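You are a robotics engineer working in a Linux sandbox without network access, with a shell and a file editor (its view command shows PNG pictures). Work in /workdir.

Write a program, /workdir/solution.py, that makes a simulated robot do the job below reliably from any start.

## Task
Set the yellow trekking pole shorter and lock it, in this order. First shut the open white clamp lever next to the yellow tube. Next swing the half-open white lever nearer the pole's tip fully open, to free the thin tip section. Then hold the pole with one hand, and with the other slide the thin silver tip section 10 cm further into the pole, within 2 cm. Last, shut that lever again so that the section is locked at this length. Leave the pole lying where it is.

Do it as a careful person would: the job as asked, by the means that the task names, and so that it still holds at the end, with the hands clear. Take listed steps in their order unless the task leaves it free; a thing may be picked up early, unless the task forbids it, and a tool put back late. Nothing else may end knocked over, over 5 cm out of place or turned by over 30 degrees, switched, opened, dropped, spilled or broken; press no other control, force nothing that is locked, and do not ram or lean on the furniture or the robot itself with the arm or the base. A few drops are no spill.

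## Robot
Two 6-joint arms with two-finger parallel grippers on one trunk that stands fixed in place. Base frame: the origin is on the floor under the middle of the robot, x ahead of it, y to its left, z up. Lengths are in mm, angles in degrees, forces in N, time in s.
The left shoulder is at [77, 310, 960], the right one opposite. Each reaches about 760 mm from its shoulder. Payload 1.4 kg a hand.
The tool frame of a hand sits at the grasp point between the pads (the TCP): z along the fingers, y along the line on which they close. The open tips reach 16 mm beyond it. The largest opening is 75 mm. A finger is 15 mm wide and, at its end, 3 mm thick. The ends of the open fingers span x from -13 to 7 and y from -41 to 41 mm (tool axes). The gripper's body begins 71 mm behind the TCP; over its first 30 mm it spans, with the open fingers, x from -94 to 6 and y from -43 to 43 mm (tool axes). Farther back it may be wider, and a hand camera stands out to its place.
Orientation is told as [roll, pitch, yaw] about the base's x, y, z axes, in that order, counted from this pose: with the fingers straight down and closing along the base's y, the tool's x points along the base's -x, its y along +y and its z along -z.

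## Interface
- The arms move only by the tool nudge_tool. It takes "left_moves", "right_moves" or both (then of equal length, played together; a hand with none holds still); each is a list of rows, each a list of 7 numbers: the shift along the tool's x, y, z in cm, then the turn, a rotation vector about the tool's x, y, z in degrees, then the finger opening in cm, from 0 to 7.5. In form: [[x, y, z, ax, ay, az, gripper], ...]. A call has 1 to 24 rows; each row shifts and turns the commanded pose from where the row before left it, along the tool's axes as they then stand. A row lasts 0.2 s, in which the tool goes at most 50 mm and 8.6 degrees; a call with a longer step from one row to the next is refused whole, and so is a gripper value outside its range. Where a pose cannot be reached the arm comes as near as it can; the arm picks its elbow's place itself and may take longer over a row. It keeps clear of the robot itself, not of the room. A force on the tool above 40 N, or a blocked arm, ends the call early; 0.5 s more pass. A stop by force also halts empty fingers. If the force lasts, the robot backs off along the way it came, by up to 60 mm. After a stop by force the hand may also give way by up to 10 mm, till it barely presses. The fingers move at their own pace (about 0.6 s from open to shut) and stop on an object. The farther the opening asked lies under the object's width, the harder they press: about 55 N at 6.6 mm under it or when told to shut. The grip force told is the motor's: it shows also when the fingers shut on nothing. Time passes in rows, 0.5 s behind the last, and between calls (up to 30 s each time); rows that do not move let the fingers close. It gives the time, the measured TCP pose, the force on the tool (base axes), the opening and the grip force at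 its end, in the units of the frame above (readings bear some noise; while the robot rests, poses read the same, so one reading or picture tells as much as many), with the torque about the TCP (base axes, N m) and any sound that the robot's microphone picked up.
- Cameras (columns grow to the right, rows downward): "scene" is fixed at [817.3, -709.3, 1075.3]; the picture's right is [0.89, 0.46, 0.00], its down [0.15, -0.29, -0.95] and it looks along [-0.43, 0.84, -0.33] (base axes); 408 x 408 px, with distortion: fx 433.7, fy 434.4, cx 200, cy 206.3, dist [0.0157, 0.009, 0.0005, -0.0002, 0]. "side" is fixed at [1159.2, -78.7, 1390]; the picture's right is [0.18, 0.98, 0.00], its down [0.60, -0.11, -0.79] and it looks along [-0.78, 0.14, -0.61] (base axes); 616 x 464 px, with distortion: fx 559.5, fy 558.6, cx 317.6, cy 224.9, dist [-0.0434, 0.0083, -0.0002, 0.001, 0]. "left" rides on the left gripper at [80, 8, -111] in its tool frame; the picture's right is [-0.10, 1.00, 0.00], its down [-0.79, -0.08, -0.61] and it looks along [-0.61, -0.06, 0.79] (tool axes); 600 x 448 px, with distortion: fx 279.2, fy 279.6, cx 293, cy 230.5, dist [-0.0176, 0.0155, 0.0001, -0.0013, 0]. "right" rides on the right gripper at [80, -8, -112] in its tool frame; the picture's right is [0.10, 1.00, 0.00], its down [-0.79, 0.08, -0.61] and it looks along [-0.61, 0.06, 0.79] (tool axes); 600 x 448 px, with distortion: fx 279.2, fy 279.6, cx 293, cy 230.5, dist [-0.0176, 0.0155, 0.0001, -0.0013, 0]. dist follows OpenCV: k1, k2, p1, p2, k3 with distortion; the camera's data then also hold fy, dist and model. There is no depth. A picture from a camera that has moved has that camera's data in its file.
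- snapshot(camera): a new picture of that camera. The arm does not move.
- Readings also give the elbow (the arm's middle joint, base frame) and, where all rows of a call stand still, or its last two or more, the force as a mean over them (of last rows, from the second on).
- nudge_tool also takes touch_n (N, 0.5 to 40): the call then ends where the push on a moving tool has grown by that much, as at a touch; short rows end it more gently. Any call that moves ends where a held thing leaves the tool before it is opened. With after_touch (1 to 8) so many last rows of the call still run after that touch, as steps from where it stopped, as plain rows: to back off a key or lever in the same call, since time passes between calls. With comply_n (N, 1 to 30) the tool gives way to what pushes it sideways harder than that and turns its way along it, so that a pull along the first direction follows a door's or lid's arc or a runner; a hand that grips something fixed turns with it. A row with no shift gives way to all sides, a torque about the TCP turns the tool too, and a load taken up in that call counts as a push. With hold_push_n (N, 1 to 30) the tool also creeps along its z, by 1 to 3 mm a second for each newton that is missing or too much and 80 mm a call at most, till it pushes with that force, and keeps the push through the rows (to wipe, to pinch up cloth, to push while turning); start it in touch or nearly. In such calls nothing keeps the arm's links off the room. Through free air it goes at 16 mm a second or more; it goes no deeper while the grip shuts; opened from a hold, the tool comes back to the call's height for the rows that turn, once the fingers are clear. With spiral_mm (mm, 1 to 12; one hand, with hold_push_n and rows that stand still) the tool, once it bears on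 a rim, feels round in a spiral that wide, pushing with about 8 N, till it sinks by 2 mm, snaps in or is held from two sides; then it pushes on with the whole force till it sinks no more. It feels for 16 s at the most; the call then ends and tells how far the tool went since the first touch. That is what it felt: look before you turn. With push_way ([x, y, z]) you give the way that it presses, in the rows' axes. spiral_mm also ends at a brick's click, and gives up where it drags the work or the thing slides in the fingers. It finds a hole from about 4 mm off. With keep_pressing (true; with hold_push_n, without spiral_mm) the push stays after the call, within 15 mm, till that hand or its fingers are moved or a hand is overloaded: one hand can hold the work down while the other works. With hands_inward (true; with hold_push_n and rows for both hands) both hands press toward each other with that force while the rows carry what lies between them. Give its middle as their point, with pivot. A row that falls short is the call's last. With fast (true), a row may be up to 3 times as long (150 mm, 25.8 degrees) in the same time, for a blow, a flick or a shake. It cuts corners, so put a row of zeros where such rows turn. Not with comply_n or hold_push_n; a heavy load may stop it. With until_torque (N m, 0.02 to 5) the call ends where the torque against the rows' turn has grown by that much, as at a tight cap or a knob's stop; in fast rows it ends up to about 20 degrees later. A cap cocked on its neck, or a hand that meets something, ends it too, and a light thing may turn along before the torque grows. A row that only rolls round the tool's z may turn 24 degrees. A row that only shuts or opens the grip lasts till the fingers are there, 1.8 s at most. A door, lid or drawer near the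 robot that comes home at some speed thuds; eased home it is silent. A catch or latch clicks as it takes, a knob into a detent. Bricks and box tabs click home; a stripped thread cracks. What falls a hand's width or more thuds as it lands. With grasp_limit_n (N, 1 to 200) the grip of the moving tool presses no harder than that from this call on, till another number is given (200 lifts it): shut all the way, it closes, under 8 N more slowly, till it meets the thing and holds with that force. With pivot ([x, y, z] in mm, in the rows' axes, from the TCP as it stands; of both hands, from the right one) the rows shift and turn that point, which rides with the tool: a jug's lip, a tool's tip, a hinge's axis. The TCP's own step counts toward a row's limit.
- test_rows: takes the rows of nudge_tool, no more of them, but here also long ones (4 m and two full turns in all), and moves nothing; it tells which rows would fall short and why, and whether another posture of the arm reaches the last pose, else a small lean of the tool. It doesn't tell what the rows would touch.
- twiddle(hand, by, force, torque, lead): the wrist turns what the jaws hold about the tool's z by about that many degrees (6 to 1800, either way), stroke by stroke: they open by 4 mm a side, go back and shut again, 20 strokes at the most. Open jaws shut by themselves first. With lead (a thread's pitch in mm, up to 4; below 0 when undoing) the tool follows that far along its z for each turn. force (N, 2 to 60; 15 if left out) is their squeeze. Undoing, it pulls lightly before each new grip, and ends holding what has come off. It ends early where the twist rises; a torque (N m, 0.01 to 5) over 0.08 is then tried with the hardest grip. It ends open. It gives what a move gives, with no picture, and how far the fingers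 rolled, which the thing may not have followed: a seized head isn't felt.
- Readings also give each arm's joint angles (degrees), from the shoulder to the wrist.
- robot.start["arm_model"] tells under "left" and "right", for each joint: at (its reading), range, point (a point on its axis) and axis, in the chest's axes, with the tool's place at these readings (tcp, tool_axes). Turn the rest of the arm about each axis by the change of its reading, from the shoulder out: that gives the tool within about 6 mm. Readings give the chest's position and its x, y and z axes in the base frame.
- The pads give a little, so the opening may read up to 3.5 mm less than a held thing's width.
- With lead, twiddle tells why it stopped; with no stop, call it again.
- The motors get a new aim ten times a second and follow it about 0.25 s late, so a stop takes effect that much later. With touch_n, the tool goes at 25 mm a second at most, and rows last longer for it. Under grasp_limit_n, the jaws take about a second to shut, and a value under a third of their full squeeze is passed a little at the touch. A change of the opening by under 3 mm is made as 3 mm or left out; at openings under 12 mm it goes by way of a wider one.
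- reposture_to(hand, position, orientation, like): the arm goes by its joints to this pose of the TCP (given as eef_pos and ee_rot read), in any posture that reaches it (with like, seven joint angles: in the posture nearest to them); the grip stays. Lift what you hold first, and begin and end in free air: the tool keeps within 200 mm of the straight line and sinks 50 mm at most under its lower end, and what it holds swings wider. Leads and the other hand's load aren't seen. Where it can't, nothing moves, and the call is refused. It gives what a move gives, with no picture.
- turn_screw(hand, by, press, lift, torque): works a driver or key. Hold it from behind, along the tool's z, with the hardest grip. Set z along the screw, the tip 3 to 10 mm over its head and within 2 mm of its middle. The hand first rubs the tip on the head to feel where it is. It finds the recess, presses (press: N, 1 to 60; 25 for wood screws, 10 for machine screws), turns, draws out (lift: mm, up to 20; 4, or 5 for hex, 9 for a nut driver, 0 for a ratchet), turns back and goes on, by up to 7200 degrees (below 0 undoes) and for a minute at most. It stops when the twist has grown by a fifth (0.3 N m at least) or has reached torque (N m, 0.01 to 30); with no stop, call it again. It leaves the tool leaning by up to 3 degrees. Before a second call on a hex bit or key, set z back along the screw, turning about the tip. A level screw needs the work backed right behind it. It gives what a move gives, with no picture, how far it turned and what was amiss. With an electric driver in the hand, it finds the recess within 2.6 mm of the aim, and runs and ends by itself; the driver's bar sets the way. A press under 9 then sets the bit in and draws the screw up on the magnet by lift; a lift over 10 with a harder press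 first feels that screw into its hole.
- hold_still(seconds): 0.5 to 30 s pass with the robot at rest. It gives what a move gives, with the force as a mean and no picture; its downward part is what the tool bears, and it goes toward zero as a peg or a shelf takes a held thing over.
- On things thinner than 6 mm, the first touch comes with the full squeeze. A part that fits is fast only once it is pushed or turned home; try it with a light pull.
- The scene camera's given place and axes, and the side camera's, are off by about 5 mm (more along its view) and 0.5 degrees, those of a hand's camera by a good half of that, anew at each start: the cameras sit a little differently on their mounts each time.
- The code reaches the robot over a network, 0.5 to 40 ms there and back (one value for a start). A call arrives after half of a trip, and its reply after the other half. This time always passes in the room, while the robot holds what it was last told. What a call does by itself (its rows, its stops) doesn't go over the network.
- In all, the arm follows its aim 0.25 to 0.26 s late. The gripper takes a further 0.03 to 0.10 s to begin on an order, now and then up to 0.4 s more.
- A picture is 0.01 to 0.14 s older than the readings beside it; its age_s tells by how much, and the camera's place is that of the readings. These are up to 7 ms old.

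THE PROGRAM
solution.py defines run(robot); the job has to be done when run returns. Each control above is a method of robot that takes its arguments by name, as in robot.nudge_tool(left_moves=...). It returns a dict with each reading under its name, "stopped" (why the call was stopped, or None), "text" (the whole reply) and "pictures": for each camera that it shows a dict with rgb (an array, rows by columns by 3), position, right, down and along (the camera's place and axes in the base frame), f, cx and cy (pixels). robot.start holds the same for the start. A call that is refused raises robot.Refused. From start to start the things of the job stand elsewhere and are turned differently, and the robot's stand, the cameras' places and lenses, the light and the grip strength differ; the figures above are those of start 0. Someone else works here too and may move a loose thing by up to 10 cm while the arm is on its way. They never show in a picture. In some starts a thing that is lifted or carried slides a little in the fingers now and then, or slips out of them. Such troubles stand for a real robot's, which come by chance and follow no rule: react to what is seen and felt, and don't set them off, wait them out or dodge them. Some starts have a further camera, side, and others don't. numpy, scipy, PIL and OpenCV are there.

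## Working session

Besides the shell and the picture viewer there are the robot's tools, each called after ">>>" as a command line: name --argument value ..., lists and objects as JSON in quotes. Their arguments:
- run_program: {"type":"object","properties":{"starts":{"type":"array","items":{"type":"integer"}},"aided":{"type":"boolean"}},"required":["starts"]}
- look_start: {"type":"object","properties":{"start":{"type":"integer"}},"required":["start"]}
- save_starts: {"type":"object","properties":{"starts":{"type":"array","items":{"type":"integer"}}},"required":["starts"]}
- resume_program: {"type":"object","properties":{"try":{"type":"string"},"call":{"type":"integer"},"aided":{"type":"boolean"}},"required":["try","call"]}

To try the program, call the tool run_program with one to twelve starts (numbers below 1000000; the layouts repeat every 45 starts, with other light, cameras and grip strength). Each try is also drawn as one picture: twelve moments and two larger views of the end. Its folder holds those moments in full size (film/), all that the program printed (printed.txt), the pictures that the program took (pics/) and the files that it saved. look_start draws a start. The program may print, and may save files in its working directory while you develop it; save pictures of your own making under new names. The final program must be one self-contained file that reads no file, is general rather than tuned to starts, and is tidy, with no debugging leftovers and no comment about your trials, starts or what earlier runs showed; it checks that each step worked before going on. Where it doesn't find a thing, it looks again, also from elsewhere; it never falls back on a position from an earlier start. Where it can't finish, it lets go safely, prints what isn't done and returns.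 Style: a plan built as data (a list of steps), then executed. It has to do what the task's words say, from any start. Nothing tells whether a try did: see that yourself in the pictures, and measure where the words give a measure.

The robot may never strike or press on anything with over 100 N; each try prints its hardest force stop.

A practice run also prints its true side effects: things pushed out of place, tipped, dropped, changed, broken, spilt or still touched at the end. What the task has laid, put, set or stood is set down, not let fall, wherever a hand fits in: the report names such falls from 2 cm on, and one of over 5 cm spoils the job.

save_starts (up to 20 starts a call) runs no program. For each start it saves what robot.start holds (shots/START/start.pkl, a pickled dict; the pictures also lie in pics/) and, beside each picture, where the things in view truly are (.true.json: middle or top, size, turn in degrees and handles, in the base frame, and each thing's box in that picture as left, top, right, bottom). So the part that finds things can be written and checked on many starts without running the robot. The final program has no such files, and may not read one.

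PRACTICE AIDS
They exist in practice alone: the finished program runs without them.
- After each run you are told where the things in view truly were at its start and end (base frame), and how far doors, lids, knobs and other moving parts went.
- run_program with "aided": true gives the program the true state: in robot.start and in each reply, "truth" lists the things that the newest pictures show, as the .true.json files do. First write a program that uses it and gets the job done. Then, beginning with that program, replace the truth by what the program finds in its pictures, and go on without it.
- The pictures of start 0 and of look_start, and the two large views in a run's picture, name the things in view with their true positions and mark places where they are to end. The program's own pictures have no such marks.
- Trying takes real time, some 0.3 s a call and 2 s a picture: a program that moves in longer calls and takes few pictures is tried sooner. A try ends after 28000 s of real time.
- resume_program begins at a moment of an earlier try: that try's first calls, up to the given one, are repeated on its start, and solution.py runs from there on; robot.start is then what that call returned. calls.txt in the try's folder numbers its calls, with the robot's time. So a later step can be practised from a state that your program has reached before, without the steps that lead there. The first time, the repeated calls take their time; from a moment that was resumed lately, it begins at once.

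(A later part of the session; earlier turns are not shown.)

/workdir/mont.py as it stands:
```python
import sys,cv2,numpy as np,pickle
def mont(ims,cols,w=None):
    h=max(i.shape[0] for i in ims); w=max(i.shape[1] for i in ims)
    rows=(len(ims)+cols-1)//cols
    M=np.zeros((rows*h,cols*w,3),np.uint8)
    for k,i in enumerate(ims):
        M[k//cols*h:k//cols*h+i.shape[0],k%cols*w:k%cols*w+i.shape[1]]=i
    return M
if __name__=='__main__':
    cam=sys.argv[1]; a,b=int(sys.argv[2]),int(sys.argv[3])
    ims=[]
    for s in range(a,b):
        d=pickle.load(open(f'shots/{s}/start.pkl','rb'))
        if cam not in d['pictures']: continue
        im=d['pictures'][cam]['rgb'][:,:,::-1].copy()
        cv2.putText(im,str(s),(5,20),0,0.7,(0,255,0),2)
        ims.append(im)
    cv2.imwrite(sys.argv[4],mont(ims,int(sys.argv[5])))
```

View /workdir/v/a.png

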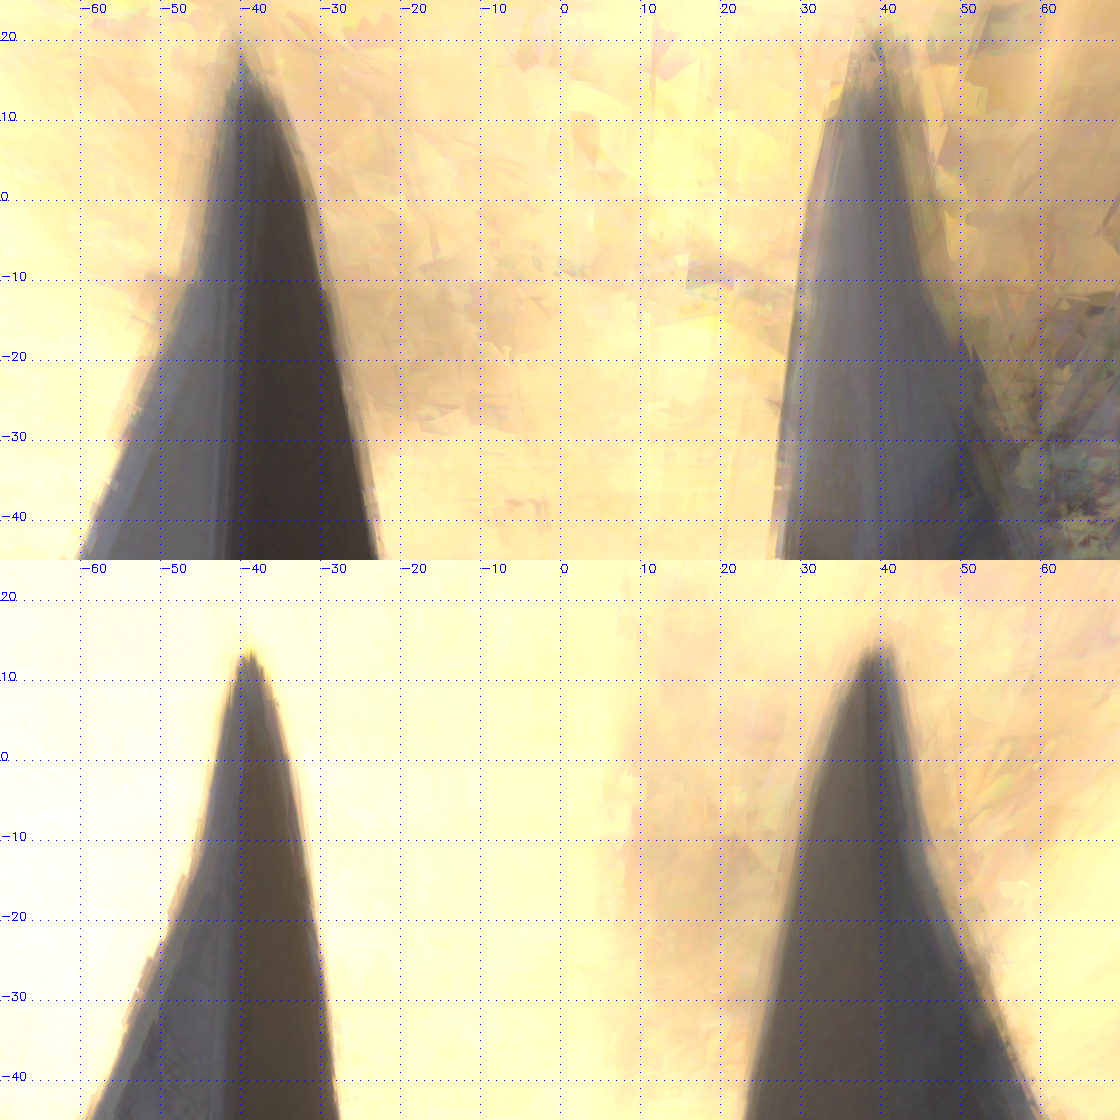

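```bash
cd /workdir && ls && ls src runs && wc -l src/*.py && cat src/a_base.py src/b_pole.py src/c_view.py
```

```text
dv.py
e1.py
e2.py
e3.py
e4.py
e5.py
e6.py
kin.py
lib0.py
mm.py
mont.py
pics
runs
shots
solution.py
src
start0
summ.py
t1.py
t2.py
t3.py
t4.py
t5.py
t6.py
t7.py
t8.py
t9.py
v
runs:
002_start1
005_start0
006_start10
007_start10
008_start10
009_start10
010_start1
010_start3
011_start4

src:
a_base.py
b_pole.py
c_view.py
d_arm.py
e_stance.py
   37 src/a_base.py
   79 src/b_pole.py
  158 src/c_view.py
   96 src/d_arm.py
   78 src/e_stance.py
  448 total
"""Shorten the yellow trekking pole by 10 cm and lock it again.

One hand holds the pole down by its yellow tube while the other works the levers and the
tip section. Lengths are in mm, angles in degrees and forces in N.
"""
import itertools
from dataclasses import dataclass, field, replace

import cv2
import numpy as np
from scipy.spatial.transform import Rotation

UP = np.array([0.0, 0.0, 1.0])


class Failure(Exception):
    """A step could not be done."""


def unit(v):
    v = np.asarray(v, float)
    return v / np.linalg.norm(v, axis=-1, keepdims=True)


def turn(rotvec):
    """Rotation matrix (or matrices) of a rotation vector in degrees."""
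    return Rotation.from_rotvec(np.array(rotvec, float), degrees=True).as_matrix()


def rotvec(matrix):
    return Rotation.from_matrix(matrix).as_rotvec(degrees=True)


def tool_axes(roll_pitch_yaw):
    """The tool's axes, as columns, from an orientation as the robot tells it."""
    return Rotation.from_euler("xyz", roll_pitch_yaw, degrees=True).as_matrix() @ np.diag([-1.0, 1.0, -1.0])


# ---------------------------------------------------------------- the pole
# Pole coordinates: t runs along the axis from the upper lever towards the tip, s sideways
# (the way the levers shut) and h upwards.

YELLOW, GREY, BLACK, DARK = range(4)        # the channels of View.features
YELLOW_TUBE = (-278.0, -72.0)
UPPER_LEVER, LOWER_LEVER = 0.0, 147.0
CLAMP_MOUTH = 160.0                         # where the tip section leaves the lower clamp
FIXED_PARTS = [                             # look, from t, to t, radius there and there
    (BLACK, -330, -278, 12.0, 12.0),
    (YELLOW, -278, -82, 9.0, 9.0),
    (BLACK, -62, -27, 9.0, 9.0),
    (BLACK, -27, -10, 10.5, 13.0),
    (GREY, 13, 123, 8.0, 8.0),
    (BLACK, 123, 137, 9.5, 12.0),
]
RINGS = [                                   # channel, t, its side, radius before and after, clear run
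    (YELLOW, -278.0, 1, 12.0, 9.0, 30),
    (YELLOW, -72.0, -1, 9.0, 9.0, 30),
    (DARK, 13.0, -1, 13.0, 8.0, 20),
    (DARK, 123.0, 1, 8.0, 9.0, 14),
    (DARK, CLAMP_MOUTH, -1, 12.0, 7.0, 20),
]


@dataclass(frozen=True)
class Pole:
    origin: np.ndarray
    axis: np.ndarray
    silver: float = 60.0                    # length of the tip section's bare tube

    @property
    def frame(self):
        side = unit(np.cross(UP, self.axis))
        return np.column_stack([self.axis, side, np.cross(self.axis, side)])

    def at(self, t, s=0.0, h=0.0):
        return self.origin + self.frame @ np.array([t, s, h], float)

    def moved(self, motion, centre):
        """The pole turned by motion[:3] about the centre and shifted by motion[3:]."""
        spin = turn(motion[:3])
        return replace(self, origin=centre + spin @ (self.origin - centre) + motion[3:], axis=spin @ self.axis)

    def edges(self, eye, spacing=6.0):
        """Points on the outlines and colour borders that are seen from the eye."""
        to_eye = eye - self.origin
        eye_t = to_eye @ self.axis
        front = unit(to_eye - eye_t * self.axis)
        across = np.cross(self.axis, front)
        rows = []
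        for channel, t0, t1, r0, r1 in FIXED_PARTS + [(GREY, CLAMP_MOUTH, CLAMP_MOUTH + self.silver, 7.0, 7.0)]:
            for t in np.arange(t0 + spacing / 2, t1, spacing):
                r = np.interp(t, (t0, t1), (r0, r1))
                for sign in (-1, 1):
                    rows.append([*(t * self.axis + sign * r * across), *(-sign * across), channel, r, 1])
        for channel, t, side, before, after, run in RINGS:
            r = before if eye_t < t else after
            if (eye_t < t) == (before > after):
                r = max(before, after)
            for angle in np.linspace(-0.7, 0.7, 7):
                radial = np.cos(angle) * front + np.sin(angle) * across
                radial = radial * r if r == min(before, after) else (
                    np.sin(angle) * min(before, after) * across
                    + np.sqrt(r * r - (np.sin(angle) * min(before, after)) ** 2) * front)
                rows.append([*(t * self.axis + radial), *(side * self.axis), channel, run, 3])
        rows = np.array(rows)
        return Edges(self.origin + rows[:, :3], rows[:, 3:6], rows[:, 6].astype(int), rows[:, 7], rows[:, 8])


@dataclass
class Edges:
    points: np.ndarray
    inward: np.ndarray                      # towards the side where the channel is high
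    channel: np.ndarray
    depth: np.ndarray                       # how far both sides keep their look
    weight: np.ndarray


# ---------------------------------------------------------------- pictures

class View:
    """A picture with its camera model and the colour features that tell the pole's parts."""

    def __init__(self, picture):
        self.eye = np.array(picture["position"], float)
        u, _, vt = np.linalg.svd(np.array([picture[k] for k in ("right", "down", "along")], float))
        self.axes = u @ vt
        self.focal = np.array([picture["f"], picture.get("fy", picture["f"])])
        self.centre = np.array([picture["cx"], picture["cy"]])
        self.dist = np.array(picture.get("dist", np.zeros(5)), float)
        r, g, b = cv2.split(cv2.GaussianBlur(picture["rgb"].astype(np.float32), (0, 0), 0.7))
        yellow = np.clip((np.minimum(r, g) - b - np.abs(r - g)) / (r + g + b + 40), 0, None) / 0.16
        grey = np.clip((b - r) / (r + b + 20), -0.4, 0.05) / 0.2
        dark = -np.log((r + g + b) / 3 + 12)
        self.features = np.stack([yellow, grey, 0.6 * dark + 0.4 * grey, dark / 0.7])
        self.clear = np.ones(r.shape, np.uint8)

    def project(self, points):
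        local = (points - self.eye) @ self.axes.T
        depth = np.maximum(local[..., 2], 1.0)
        x, y = np.clip(local[..., 0] / depth, -2, 2), np.clip(local[..., 1] / depth, -2, 2)
        k1, k2, p1, p2, k3 = self.dist
        rr = x * x + y * y
        capped = np.minimum(rr, 2.5)
        gain = 1 + capped * (k1 + capped * (k2 + capped * k3))
        bent = np.stack([x * gain + 2 * p1 * x * y + p2 * (rr + 2 * x * x),
                         y * gain + p1 * (rr + 2 * y * y) + 2 * p2 * x * y], -1)
        return bent * self.focal + self.centre

    def rays(self, pixels):
        matrix = np.array([[self.focal[0], 0, self.centre[0]], [0, self.focal[1], self.centre[1]], [0, 0, 1]])
        flat = cv2.undistortPoints(np.array(pixels, float).reshape(-1, 1, 2), matrix, self.dist)[:, 0]
        return unit(np.column_stack([flat, np.ones(len(flat))]) @ self.axes)

    def hide(self, points, margin):
        """Leave out the part of the picture that a convex body covers."""
        hull = cv2.convexHull(np.round(self.project(points)).astype(np.int32))
        cv2.fillConvexPoly(self.clear, hull, 0)
        cv2.polylines(self.clear, [hull], True, 0, 2 * margin + 1)

    def sample(self, channel, pixels):
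        """Interpolated feature values; NaN where the picture does not show them."""
        rows, columns = self.clear.shape
        x, y = pixels[..., 0], pixels[..., 1]
        inside = (x >= 0) & (x < columns - 1) & (y >= 0) & (y < rows - 1)
        i, j = np.clip(y, 0, rows - 2).astype(int), np.clip(x, 0, columns - 2).astype(int)
        u, v, f = x - j, y - i, self.features
        value = ((f[channel, i, j] * (1 - u) + f[channel, i, j + 1] * u) * (1 - v)
                 + (f[channel, i + 1, j] * (1 - u) + f[channel, i + 1, j + 1] * u) * v)
        return np.where(inside & (self.clear[i, j] > 0), value, np.nan)

    def contrast(self, channel, inner, outer):
        """How much more of the channel lies at the inner points than at the outer, up to 1."""
        return np.clip(self.sample(channel, self.project(inner)) - self.sample(channel, self.project(outer)), -0.5, 1)

    def edge_offsets(self, edges, reach):
        """Seek each edge across itself: its pixel, the way sought, how far it lay and how strong it was."""
        pixels = self.project(edges.points)
        across = self.project(edges.points + 0.5 * edges.inward) - pixels
        along = self.project(edges.points + 0.5 * np.cross(edges.inward, unit(edges.points - self.eye))) - pixels
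        way = unit(across + 1e-9)
        steps = np.arange(-reach - 1.5, reach + 1.6, 0.5)
        profile = self.sample(edges.channel[:, None], pixels[:, None] + steps[:, None] * way[:, None])
        rise = profile[:, 4:] - profile[:, :-4]
        seen = np.isfinite(rise).all(1)
        rise, steps = np.nan_to_num(rise), steps[2:-2]
        best = 1 + np.argmax(rise[:, 1:-1] * np.exp(-0.5 * (steps[1:-1] / reach) ** 2), 1)
        low, peak, high = (rise[np.arange(len(best)), best + k] for k in (-1, 0, 1))
        offset = steps[best] + 0.5 * np.clip(0.5 * (low - high) / np.minimum(low - 2 * peak + high, -1e-6), -1, 1)
        return pixels, way, offset, np.where(seen, np.clip(peak / 0.35, 0, 1), np.nan)


def search_pole(view, pole, centre, mean, covariance, samples=1200):
    """The motion of the pole, drawn from a normal prior, under which it best matches the picture."""
    rng = np.random.default_rng(0)
    edges = pole.moved(mean, centre).edges(view.eye, 12.0)
    rest = (edges.points - centre - mean[3:]) @ turn(mean[:3])
    information = np.linalg.inv(covariance)
    elite = mean[None]
    motions = rng.multivariate_normal(mean, 1.5 * covariance, samples)
    for width in (0.9, 0.9, 0.7, 0.5, 0.35, 0.25):
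        motions = np.vstack([elite, motions])
        points = centre + rest @ turn(motions[:, :3]).transpose(0, 2, 1) + motions[:, None, 3:]
        step = edges.inward * (width * edges.depth)[:, None]
        match = np.nan_to_num(view.contrast(edges.channel, points + step, points - step)) @ edges.weight
        match -= 0.5 * np.einsum("ni,ij,nj->n", motions - mean, information, motions - mean)
        elite = motions[np.argsort(-match)[:20]]
        spread = 0.5 * np.cov(elite.T) + 0.002 * covariance
        motions = elite[rng.integers(0, 10, samples // 3)] + rng.multivariate_normal(np.zeros(6), spread, samples // 3)
    return elite[0]


def refine_pole(view, pole, centre, mean, covariance, motion):
    """Fit the pole's edges to the picture's. Gives the motion, its covariance and the share of edges found."""
    prior = np.linalg.inv(covariance)
    for reach in (5, 4, 3, 2.5, 2, 2):
        edges = pole.moved(motion, centre).edges(view.eye)
        pixels, way, offset, strength = view.edge_offsets(edges, reach)
        arms = edges.points - centre - motion[3:]
        nudges = [np.cross(np.radians(e), arms) for e in np.eye(3)] + list(np.eye(3))
        jacobian = np.column_stack([((view.project(edges.points + 0.1 * n) - pixels) * way).sum(1) / 0.1 for n in nudges])
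        step = np.zeros(6)
        for _ in range(4):
            miss = offset - jacobian @ step
            weight = np.nan_to_num(strength) * edges.weight * 0.25 / (1 + (miss / (0.4 * reach)) ** 2) ** 2
            information = prior + jacobian.T @ (weight[:, None] * jacobian)
            step = np.linalg.solve(information, jacobian.T @ (weight * offset) + prior @ (mean - motion))
        motion = motion + step
    found = np.nan_to_num(strength) * (np.abs(miss) < 1.5)
    return motion, np.linalg.inv(information), found.sum() / max(np.isfinite(strength).sum(), 40), found.sum()


def pole_guesses(view):
    """Level poles that would explain the long yellow patches of a picture."""
    length = YELLOW_TUBE[1] - YELLOW_TUBE[0]
    for level in (0.75, 1.1):
        count, labels, stats, _ = cv2.connectedComponentsWithStats((view.features[YELLOW] * view.clear > level).astype(np.uint8))
        for label in [k for k in 1 + np.argsort(-stats[1:, cv2.CC_STAT_AREA])[:8] if stats[k, cv2.CC_STAT_AREA] > 40]:
            pixels = np.argwhere(labels == label)[:, ::-1].astype(float)
            middle = pixels.mean(0)
            _, spread, ways = np.linalg.svd(pixels - middle, full_matrices=False)
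            if spread[0] < 2 * spread[1]:
                continue
            run = np.percentile((pixels - middle) @ ways[0], (1, 99))
            rays = view.rays(middle + run[:, None] * ways[0])
            if rays[:, 2].max() > -0.05:
                continue
            drops = rays / -rays[:, 2:]
            for share, order in itertools.product((1.0, 0.85, 0.7, 0.55, 0.4), (1, -1)):
                grip_end, clamp_end = view.eye + drops[::order] * share * length / np.linalg.norm(drops[1] - drops[0])
                axis = unit(clamp_end - grip_end)
                for origin in (grip_end - YELLOW_TUBE[0] * axis, clamp_end - YELLOW_TUBE[1] * axis):
                    if 500 < origin[2] < 900 and np.hypot(*origin[:2]) < 1000:
                        yield Pole(origin, axis)


def find_pole(view, level_error=0.7):
    """The best-matching pole in a picture with the share and number of its edges found, or None."""
    def rough_match(pole):
        edges = pole.edges(view.eye, 12.0)
        step = edges.inward * 0.9 * edges.depth[:, None]
        return np.nan_to_num(view.contrast(edges.channel, edges.points + step, edges.points - step)) @ edges.weight

    fits = []
    for guess in sorted(pole_guesses(view), key=rough_match, reverse=True)[:4]:
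        centre = guess.at(-170)
        sight = centre - view.eye
        covariance = np.diag([level_error ** 2, level_error ** 2, 9.0, 16, 16, 16])
        covariance[3:, 3:] += 0.07 ** 2 * np.outer(sight, sight) + 64 * np.outer(guess.axis, guess.axis)
        motion = search_pole(view, guess, centre, np.zeros(6), covariance, 600)
        motion, _, share, count = refine_pole(view, guess, centre, np.zeros(6), covariance, motion)
        pole = guess.moved(motion, centre)
        fits.append((rough_match(pole), share, count, pole))
    return max(fits, key=lambda fit: fit[0], default=None)
```

```bash
cd /workdir && cat src/d_arm.py src/e_stance.py && cat dv.py t3.py t7.py
```

```text
# ---------------------------------------------------------------- arms

TIP = 16.0                                  # the fingertips reach this far beyond the TCP
HAND_BALLS = np.array([                     # x, y, z in tool axes and radius: the hand without its fingertips
    [-25, 0, -22, 10], [-50, 0, -52, 12], [0, 0, -40, 14],
    [-80, 30, -82, 18], [-80, -30, -82, 18], [-8, 42, -76, 18], [-8, -42, -76, 18],
    [-44, 28, -92, 28], [-44, -28, -92, 28], [-44, 0, -135, 42], [-44, 0, -180, 45],
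    [30, 0, -118, 14], [82, 0, -113, 24]], float)
JOINT_STIFFNESS = np.array([80.0, 80.0, 80.0, 10.0, 10.0, 10.0])     # N m per radian


def angle_about(axis, start, end):
    """The turn about the axis that takes one direction to the other."""
    return np.degrees(np.arctan2(np.cross(start, end) @ axis, (start * end).sum(-1) - (start @ axis) * (end @ axis)))


class Arm:
    """Kinematics of one arm. Every method takes joint angles with any number of leading axes."""
    JOINTS = [0, 1, 3, 4, 5, 6]

    def __init__(self, model, chest, chest_axes):
        self.home = np.array(model["at"])[self.JOINTS]
        self.limits = np.array(model["range"])[self.JOINTS]
        self.points = chest + np.array(model["point"])[self.JOINTS] @ chest_axes
        self.shafts = unit(np.array(model["axis"])[self.JOINTS] @ chest_axes)
        self.tcp = chest + np.array(model["tcp"]) @ chest_axes
        u, _, vt = np.linalg.svd((np.array(model["tool_axes"]) @ chest_axes).T)
        self.axes = u @ vt

    def forward(self, joints):
        """TCP, tool axes, and a point and the direction of each joint's axis."""
        joints = np.asarray(joints, float)
        lead = joints.shape[:-1]
        spins = turn((self.shafts * (joints - self.home)[..., None]).reshape(-1, 3)).reshape(*lead, 6, 3, 3)
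        spin, shift = np.broadcast_to(np.eye(3), (*lead, 3, 3)), np.zeros((*lead, 3))
        points, shafts = [], []
        for k in range(6):
            points.append(spin @ self.points[k] + shift)
            shafts.append(spin @ self.shafts[k])
            spin = spin @ spins[..., k, :, :]
            shift = points[-1] - spin @ self.points[k]
        return spin @ self.tcp + shift, spin @ self.axes, np.stack(points, -2), np.stack(shafts, -2)

    def inverse(self, tcp, axes):
        """Elbow-up joint angles for the poses; NaN where the arm is too short."""
        shape = np.broadcast_shapes(np.shape(tcp)[:-1], np.shape(axes)[:-2])
        tcp = np.broadcast_to(tcp, (*shape, 3)).reshape(-1, 3)
        spin = np.broadcast_to(axes, (*shape, 3, 3)).reshape(-1, 3, 3) @ self.axes.T
        base, shoulder, elbow, pitch, swing, roll = self.points
        upright, level, _, _, side, shaft = self.shafts
        wrist = roll + shaft * ((swing - roll) @ shaft)
        goal = tcp + spin @ (wrist - self.tcp) - base
        q0 = angle_about(upright, wrist - base, goal)
        back = turn(-q0[:, None] * upright)
        goal = base + (back @ goal[..., None])[..., 0]
        basis = np.column_stack([level, unit(side - level * (side @ level)), unit(np.cross(level, side))])
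        basis[:, 1:] *= np.sign(basis[:, 2] @ shaft)
        skew = angle_about(basis[:, 1], basis[:, 2], shaft)
        bend, q4, q5 = Rotation.from_matrix(basis.T @ back @ spin @ turn(skew * basis[:, 1]) @ basis).as_euler("XYZ", degrees=True).T
        q4 = (q4 - skew) * np.sign(basis[:, 1] @ side)
        reach = goal - turn(bend[:, None] * level) @ (wrist - pitch) - shoulder
        upper, fore = elbow - shoulder, pitch - elbow
        a, b = np.linalg.norm(upper), np.linalg.norm(fore)
        cosine = ((reach ** 2).sum(1) - a * a - b * b) / (2 * a * b)
        q2 = np.degrees(np.arccos(np.clip(cosine, -1, 1))) - angle_about(level, upper, fore)
        q1 = angle_about(level, upper + turn(q2[:, None] * level) @ fore, reach)
        joints = (self.home + np.column_stack([q0, q1, q2, bend - q1 - q2, q4, q5]) + 180) % 360 - 180
        return np.where(cosine[:, None] < 1, joints, np.nan).reshape(*shape, 6)

    def deflection(self, joints, force):
        """How far the joints' command must lead for the fingertips to push with this force."""
        tcp, axes, points, shafts = self.forward(joints)
        return np.degrees(np.cross(shafts, tcp + TIP * axes[:, 2] - points) @ force / 1000 / JOINT_STIFFNESS)

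    def balls(self, joints):
        """Balls (x, y, z, radius) that fill the hand and then the arm."""
        tcp, axes, points, _ = self.forward(joints)
        hand = tcp[..., None, :] + HAND_BALLS[:, :3] @ np.swapaxes(axes, -1, -2)
        links = [points[..., k, :] + share * (points[..., k + 1, :] - points[..., k, :])
                 for k in (1, 2, 3) for share in (0.0, 0.25, 0.5, 0.75)] + [points[..., 4, :]]
        centres = np.concatenate([hand, np.stack(links, -2)], -2)
        radii = np.r_[HAND_BALLS[:, 3], np.full(len(links), 45.0)]
        return np.concatenate([centres, np.broadcast_to(radii[:, None], (*centres.shape[:-1], 1))], -1)

    def trunk_gap(self, balls):
        """Distance from the hand to the cross beam that carries the arms."""
        centre, half = np.array([40.0, 0.0, self.points[1, 2] - 135]), np.array([118.0, 437.0, 38.0])
        hand = balls[..., :len(HAND_BALLS), :]
        return (np.linalg.norm(np.maximum(np.abs(hand[..., :3] - centre) - half, 0), axis=-1) - hand[..., 3]).min(-1)


def gap_between(balls, others):
    apart = np.linalg.norm(balls[..., :, None, :3] - others[..., None, :, :3], axis=-1)
    return (apart - balls[..., :, None, 3] - others[..., None, :, 3]).min((-1, -2))


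# ---------------------------------------------------------------- choosing how each hand stands

HOVER = 75.0                                # height of the look before each action
GRIP_HEIGHT = 7.0                           # of the TCP over the axis of a gripped tube
SLIDE = 100.0


@dataclass
class Stance:
    """Where along the pole a hand works, how it is turned in pole coordinates, and how well that suits the arm."""
    t: float
    axes: np.ndarray
    cost: float
    balls: np.ndarray


def shortfall(value, wanted, scale):
    return (np.maximum(wanted - value, 0) / scale) ** 2


def rate_stances(arm, pole, places, spins, side_leans, side_lean_scale, stops, gripping):
    """Rate every way to stand at the places. Stops are fingertip places (dt, s, h) that must all be reached."""
    options = np.array(list(itertools.product(places, spins, side_leans, range(-48, 49, 6))), float)
    t, spin, side_lean, lean = options.T
    x, y, z = np.eye(3)
    upright = np.column_stack([y, x, -z])
    axes = turn(side_lean[:, None] * x) @ turn(lean[:, None] * y) @ turn(spin[:, None] * z) @ upright
    tips = t[:, None, None] * x + np.array(stops, float)
    tcp = tips if gripping else tips - TIP * axes[:, None, :, 2]
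    joints = arm.inverse(pole.origin + tcp @ pole.frame.T, (pole.frame @ axes)[:, None])
    room = np.minimum(joints - arm.limits[:, 0], arm.limits[:, 1] - joints)
    fits = (room > 3).all((1, 2))
    t, spin, side_lean, lean, axes, joints, room = (x[fits] for x in (t, spin, side_lean, lean, axes, joints, room))
    if not fits.any():
        return []
    balls = arm.balls(joints)
    hand = balls[..., :len(HAND_BALLS), :]
    handle = [[*pole.at(k, 0, 6), 24] for k in range(-470, -340, 25)]
    levers = [[*pole.at(k, s, 30), 14] for k in (UPPER_LEVER, LOWER_LEVER) for s in (-24, -5)]
    shaft = [[*pole.at(k), 11] for k in range(-330, 400, 15)]
    cost = (shortfall(room, 14, 5).sum(-1) + shortfall(joints[..., 2], 65, 16)
            + shortfall(arm.trunk_gap(balls), 40, 8)
            + shortfall((hand[..., 2] - hand[..., 3]).min(-1) - pole.origin[2], 8, 4)
            + shortfall(gap_between(hand[..., 2:, :], np.array(handle + levers + shaft)), 20, 5)).max(-1)
    cost += (side_lean / side_lean_scale) ** 2 + (lean / 22) ** 2 + (0 if gripping else (np.sin(np.radians(spin)) / 0.6) ** 2)
    cost += np.array([places[k] for k in t])
    return [Stance(t[k], axes[k], cost[k], balls[k]) for k in np.argsort(cost)[:150] if cost[k] < 1000]


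def choose_stances(holder, worker, pole):
    """The best stances for holding, for the two levers and for sliding that keep the arms apart."""
    leans = range(-42, 43, 6)
    grip = dict(spins=(-90, 90), side_leans=leans, side_lean_scale=14, gripping=True)
    poke = dict(spins=range(0, 360, 15), side_leans=leans, side_lean_scale=20, gripping=False,
                stops=[(0, -10, 28 + HOVER), (0, -40, 32), (0, 20, 30), (0, 4, 18)])
    holds = rate_stances(holder, pole, {-130: 0.6, -160: 0.3, -190: 0.1, -220: 0, -250: 0.3},
                         stops=[(0, 0, GRIP_HEIGHT + HOVER), (0, 0, GRIP_HEIGHT)], **grip)
    start = CLAMP_MOUTH + SLIDE
    jobs = {
        "upper": rate_stances(worker, pole, {UPPER_LEVER: 0}, **poke),
        "lower": rate_stances(worker, pole, {LOWER_LEVER: 0}, **poke),
        "slide": rate_stances(worker, pole, {start + 50: 0.5, start + 65: 0, start + 80: 0},
                              stops=[(dt, 0, GRIP_HEIGHT + h) for dt in (0, -SLIDE - 10) for h in (0, HOVER)], **grip),
    }
    best_cost, best = 1000.0, None
    for hold in holds[:60] if all(jobs.values()) else []:
        choice, total = {"hold": hold}, hold.cost
        for name, options in jobs.items():
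            apart = gap_between(np.array([option.balls for option in options]), hold.balls[-1]).min(-1)
            costs = np.array([option.cost for option in options]) + shortfall(apart, 55, 10)
            choice[name], total = options[np.argmin(costs)], total + costs.min()
        if total < best_cost:
            best_cost, best = total, choice
    if best is None:
        raise Failure("the arms cannot reach the pole as it lies")
    return best

import json,glob,os,pickle,cv2,numpy as np
from mont import mont
Z=np.array([0,0,1.])
def unit(v): v=np.asarray(v,float); return v/np.linalg.norm(v)
def loadpic(f):
    c=json.load(open(f[:-4]+'.json')); c={k:(np.array(v) if isinstance(v,list) else v) for k,v in c.items()}
    c['rgb']=cv2.imread(f)[:,:,::-1].copy(); return c
def start(s): return pickle.load(open(f'shots/{s}/start.pkl','rb'))
def truth(s):
    th={}
    for f in glob.glob(f'shots/{s}/pics/*.true.json'):
        for t in json.load(open(f))['things']:
            n=t['name']
            for k in ['upper lever','lower lever','trekking pole','lower section','middle section']:
                if k in n: th[k]=t
    U=np.array(th['upper lever']['pivot']);L=np.array(th['lower lever']['pivot']);T=np.array(th['lower section']['handles'][0])
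    a=unit(L-U)
    for i in range(5):
        sd=unit(np.cross(Z,a)); up=np.cross(a,sd)
        o=U+17.3*sd-12*up; a=unit(T-o)
    o=(o+L+17.3*sd-12*up-147*a)/2
    return o,a
def proj(c,P):
    P=np.asarray(P,float); d=P-c['position']; z=d@c['along']; z=np.where(z>1,z,np.nan)
    x=d@c['right']/z; y=d@c['down']/z; k=c.get('dist',np.zeros(5)); r=x*x+y*y
    g=1+k[0]*r+k[1]*r*r+k[4]*r**3
    return np.stack([c['f']*(x*g+2*k[2]*x*y+k[3]*(r+2*x*x))+c['cx'],c.get('fy',c['f'])*(y*g+k[2]*(r+2*y*y)+2*k[3]*x*y)+c['cy']],-1)
def strip(c,o,a,t0,t1,w=40,res=2):
    t=np.arange(t0,t1,1/res); u=np.arange(-w,w,1/res)
    n=unit(np.cross(a,c['position']-o)); n=-n
    P=o+t[None,:,None]*a+u[:,None,None]*n
    uv=np.nan_to_num(proj(c,P),nan=-10).astype(np.float32)
    return cv2.remap(c['rgb'],uv[...,0],uv[...,1],cv2.INTER_CUBIC)[:,:,::-1].copy()
def ruler(im,t0,res,step=50):
    for t in range(int(np.ceil(t0/step))*step,int(t0+im.shape[1]/res),step):
        x=int((t-t0)*res); cv2.line(im,(x,0),(x,12),(255,0,0),1); cv2.putText(im,str(t),(x+2,12),0,0.4,(255,0,0),1)
    return im
import sys,time
from dv import *
for f in ('a_base','b_pole','c_view'): exec(open(f'src/{f}.py').read())
ims=[]
for s in range(int(sys.argv[1]),int(sys.argv[2])):
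    d=start(s); o,a=truth(s); T=Pole(o,a); out=f'{s:2d}'
    for cam in ('scene','side'):
        if cam not in d['pictures']: continue
        t=time.time(); v=View(d['pictures'][cam]); r=find_pole(v)
        if r is None: out+=f' | {cam} none'; continue
        m,sh,n,p=r
        out+=f' | {cam} m={m:5.1f} sh={sh:.2f} e={np.round((p.origin-o)@T.frame).astype(int)} a={np.round(np.degrees(p.axis@T.frame[:,1:]),1)} {time.time()-t:.1f}s'
    print(out)
import sys,time
from dv import *
for f in ('a_base','b_pole','c_view','d_arm','e_stance'): exec(open(f'src/{f}.py').read())
for s in (range(45) if len(sys.argv)<2 else map(int,sys.argv[1:])):
    d=start(s); o,a=truth(s); T=Pole(o,a,200); t0=time.time()
    A={h:Arm(d['arm_model'][h],np.array(d['chest position']),np.array(d['chest axes'])) for h in('left','right')}
    w,hd=('left','right') if a[1]>0 else ('right','left')
    c=choose_stances(A[hd],A[w],T); out=f'{s:2d} {w[0]}'
    for k,v in c.items():
        R=v.axes; z=R[:,2]
        q=A[hd if k=='hold' else w].inverse(T.at(v.t,0,15),T.frame@R)
        out+=f' | {v.t:.0f} c{v.cost:.1f} a{np.degrees(np.arctan2(z[1],-z[2])):.0f} b{np.degrees(np.arcsin(z[0])):.0f} x{np.degrees(np.arctan2(R[1,0],R[0,0])):.0f} e{q[2]:.0f}'
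        if k=='upper': out+=f' gap{gap_between(v.balls,c["hold"].balls[-1]).min():.0f}'
    print(out,f'{time.time()-t0:.0f}s')
```

```bash
cd /workdir && cat solution.py | head -80; cat lib0.py; cat e4.py | head -80; ls runs/009_start10 runs/009_start10/pics | head -80
```

```text
"""Shorten the yellow trekking pole by 10 cm and lock it again.

One hand holds the pole down by its yellow tube while the other works the levers and the
tip section. Lengths are in mm, angles in degrees and forces in N.
"""
import itertools
from dataclasses import dataclass, field, replace

import cv2
import numpy as np
from scipy.spatial.transform import Rotation

UP = np.array([0.0, 0.0, 1.0])


class Failure(Exception):
    """A step could not be done."""


def unit(v):
    v = np.asarray(v, float)
    return v / np.linalg.norm(v, axis=-1, keepdims=True)


def turn(rotvec):
    """Rotation matrix (or matrices) of a rotation vector in degrees."""
    return Rotation.from_rotvec(np.array(rotvec, float), degrees=True).as_matrix()


def rotvec(matrix):
    return Rotation.from_matrix(matrix).as_rotvec(degrees=True)


def tool_axes(roll_pitch_yaw):
    """The tool's axes, as columns, from an orientation as the robot tells it."""
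    return Rotation.from_euler("xyz", roll_pitch_yaw, degrees=True).as_matrix() @ np.diag([-1.0, 1.0, -1.0])


# ---------------------------------------------------------------- arms

TIP = 16.0                                  # the fingertips reach this far beyond the TCP
HAND_BALLS = np.array([                     # x, y, z in tool axes and radius: the hand without its fingertips
    [-25, 0, -22, 10], [-50, 0, -52, 12], [0, 0, -40, 14],
    [-80, 30, -82, 18], [-80, -30, -82, 18], [-8, 42, -76, 18], [-8, -42, -76, 18],
    [-44, 28, -92, 28], [-44, -28, -92, 28], [-44, 0, -135, 42], [-44, 0, -180, 45],
    [30, 0, -118, 14], [82, 0, -113, 24]], float)
JOINT_STIFFNESS = np.array([80.0, 80.0, 80.0, 10.0, 10.0, 10.0])     # N m per radian


def angle_about(axis, start, end):
    """The turn about the axis that takes one direction to the other."""
    return np.degrees(np.arctan2(np.cross(start, end) @ axis, (start * end).sum(-1) - (start @ axis) * (end @ axis)))


class Arm:
    """Kinematics of one arm. Every method takes joint angles with any number of leading axes."""
    JOINTS = [0, 1, 3, 4, 5, 6]

    def __init__(self, model, chest, chest_axes):
        self.home = np.array(model["at"])[self.JOINTS]
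        self.limits = np.array(model["range"])[self.JOINTS]
        self.points = chest + np.array(model["point"])[self.JOINTS] @ chest_axes
        self.shafts = unit(np.array(model["axis"])[self.JOINTS] @ chest_axes)
        self.tcp = chest + np.array(model["tcp"]) @ chest_axes
        u, _, vt = np.linalg.svd((np.array(model["tool_axes"]) @ chest_axes).T)
        self.axes = u @ vt

    def forward(self, joints):
        """TCP, tool axes, and a point and the direction of each joint's axis."""
        joints = np.asarray(joints, float)
        lead = joints.shape[:-1]
        spins = turn((self.shafts * (joints - self.home)[..., None]).reshape(-1, 3)).reshape(*lead, 6, 3, 3)
        spin, shift = np.broadcast_to(np.eye(3), (*lead, 3, 3)), np.zeros((*lead, 3))
        points, shafts = [], []
        for k in range(6):
            points.append(spin @ self.points[k] + shift)
            shafts.append(spin @ self.shafts[k])
            spin = spin @ spins[..., k, :, :]
            shift = points[-1] - spin @ self.points[k]
        return spin @ self.tcp + shift, spin @ self.axes, np.stack(points, -2), np.stack(shafts, -2)
import numpy as np, cv2, pickle
from scipy.spatial.transform import Rotation as Rot
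R0=np.diag([-1.,1.,-1.])
Z=np.array([0,0,1.])
def unit(v): v=np.asarray(v,float); return v/np.linalg.norm(v)
def rpy2R(r): return Rot.from_euler('xyz',r,degrees=True).as_matrix()@R0
def R2rpy(R): return Rot.from_matrix(R@R0).as_euler('xyz',degrees=True)
def rot(ax,deg): return Rot.from_rotvec(unit(ax)*np.radians(deg)).as_matrix()
class Bot:
    def __init__(s,robot):
        s.r=robot; s.last=robot.start
        s.cmd={h:s.pose(h) for h in('left','right')}
        s.gap={h:s.last[h+'_finger_gap']/10 for h in('left','right')}
        s.truth={}
        s.upd(robot.start)
    def upd(s,rep):
        if 'left_eef_pos' in rep: s.last=rep
        for t in rep.get('truth',[]) or []:
            n=t['name']
            for k in ['upper lever','lower lever','trekking pole','lower section','middle section','upper thumb','lower thumb','strap']:
                if k in n: n=k
            s.truth[n]=t
    def pose(s,h): return np.array(s.last[h+'_eef_pos'],float),rpy2R(s.last[h+'_ee_rot'])
    def rows(s,h,wps,step=40,ang=8):
        p,R=s.cmd[h]; out=[]
        for q,Q,g in wps:
            q=np.array(q,float)
            rv=Rot.from_matrix(R.T@Q).as_rotvec()
            n=max(1,int(np.ceil(np.linalg.norm(q-p)/step)),int(np.ceil(np.degrees(np.linalg.norm(rv))/ang)))
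            d=(q-p)/n; dR=Rot.from_rotvec(rv/n).as_matrix()
            for i in range(n):
                out.append(list(R.T@d/10)+list(np.degrees(rv/n))+[g]); R=R@dR; p=p+d
        return [[float(x) for x in r] for r in out],(p,R)
    def go(s,h,wps,step=40,ang=8,**kw):
        rows,end=s.rows(h,wps,step,ang)
        for i in range(0,len(rows),24):
            rep=s.r.nudge_tool(**{h+'_moves':rows[i:i+24]},**kw); s.upd(rep)
            if rep['stopped']:
                print('STOP',rep['stopped']); s.cmd[h]=s.pose(h); return rep
        s.cmd[h]=end; s.gap[h]=wps[-1][2]
        return rep
    def show(s,h,tag=''):
        p,R=s.pose(h); c,C=s.cmd[h]
        print(tag,h,'pos',p.round(1),'err',(p-c).round(1),'rerr',np.degrees(Rot.from_matrix(R@C.T).as_rotvec()).round(1),'F',s.last[h+'_force'],'gap',s.last[h+'_finger_gap'],s.last[h+'_grip_force'],'J',s.last[h+'_joint angles'])
def run(robot):
    b=Bot(robot)
    U=np.array(b.truth['upper lever']['pivot']); L=np.array(b.truth['lower lever']['pivot'])
    a=unit(L-U); s=np.cross(Z,a); o=U+17*s-12*Z
    yaw=np.degrees(np.arctan2(s[1],s[0]))
    RL=rpy2R([0,0,yaw+90])
    g=o-240*a
    b.go('left',[(g+Z*80,RL,4)]); b.show('left'); robot.snapshot(camera='left')
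    b.go('left',[(g+Z*2,RL,4)],step=15); b.show('left'); robot.snapshot(camera='left')
    b.go('left',[(g+Z*2,RL,0)]);b.go('left',[(g+Z*2,RL,0)]); b.show('left'); robot.snapshot(camera='left')
    b.go('left',[(g-Z*20,RL,0)],step=8); b.show('left'); robot.snapshot(camera='left')
    h='right'
    R=rpy2R([0,0,yaw])
    def st(tag):
        rep=robot.snapshot(camera=h); b.upd(rep); T=b.truth['upper lever']; p=b.pose(h)[0]-o-16*Z
        pv=np.array(T['pivot'])-o
        print(tag,'tip',np.round([p@a,p@s,p[2]],1),'F',np.round([np.dot(b.last[h+'_force'],v) for v in (a,s,Z)],1),'lever',T['now'],'piv',np.round([pv@a,pv@s,pv[2]],0),b.truth['middle section']['now'],[l for l in b.last["text"].split("\n") if not l.startswith(("left_","right_","chest","clock","right joints","left joints"))])
    b.go(h,[(o-50*s+Z*120,R,0.6)]); st('hover')
    U=np.array(b.truth['upper lever']['pivot']);o=U+17*s-12*Z
    for ss,zz in [(-50,33),(-25,33),(-10,33),(0,28),(2,20),(2,10),(2,0),(2,-10),(2,-20),(2,-30),(2,-45),(2,-60),(2,10),(2,60)]:
        b.go(h,[(o+ss*s+a*13+Z*(zz+16),R,0.6)],step=5); st((ss,zz))
    b.show('left')
runs/009_start10:
calls.txt
film
film.png
pics
printed.txt
solution.py

runs/009_start10/pics:
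000_left.json
000_left.png
000_right.json
000_right.png
000_scene.json
000_scene.png
000_side.json
000_side.png
002_left.json
002_left.png
004_left.json
004_left.png
008_left.json
008_left.png
010_left.json
010_left.png
012_right.json
012_right.png
015_right.json
015_right.png
017_right.json
017_right.png
019_right.json
019_right.png
021_right.json
021_right.png
023_right.json
023_right.png
026_right.json
026_right.png
028_right.json
028_right.png
030_right.json
030_right.png
032_right.json
032_right.png
034_right.json
034_right.png
037_right.json
037_right.png
039_right.json
039_right.png
041_right.json
041_right.png
044_right.json
044_right.png
```

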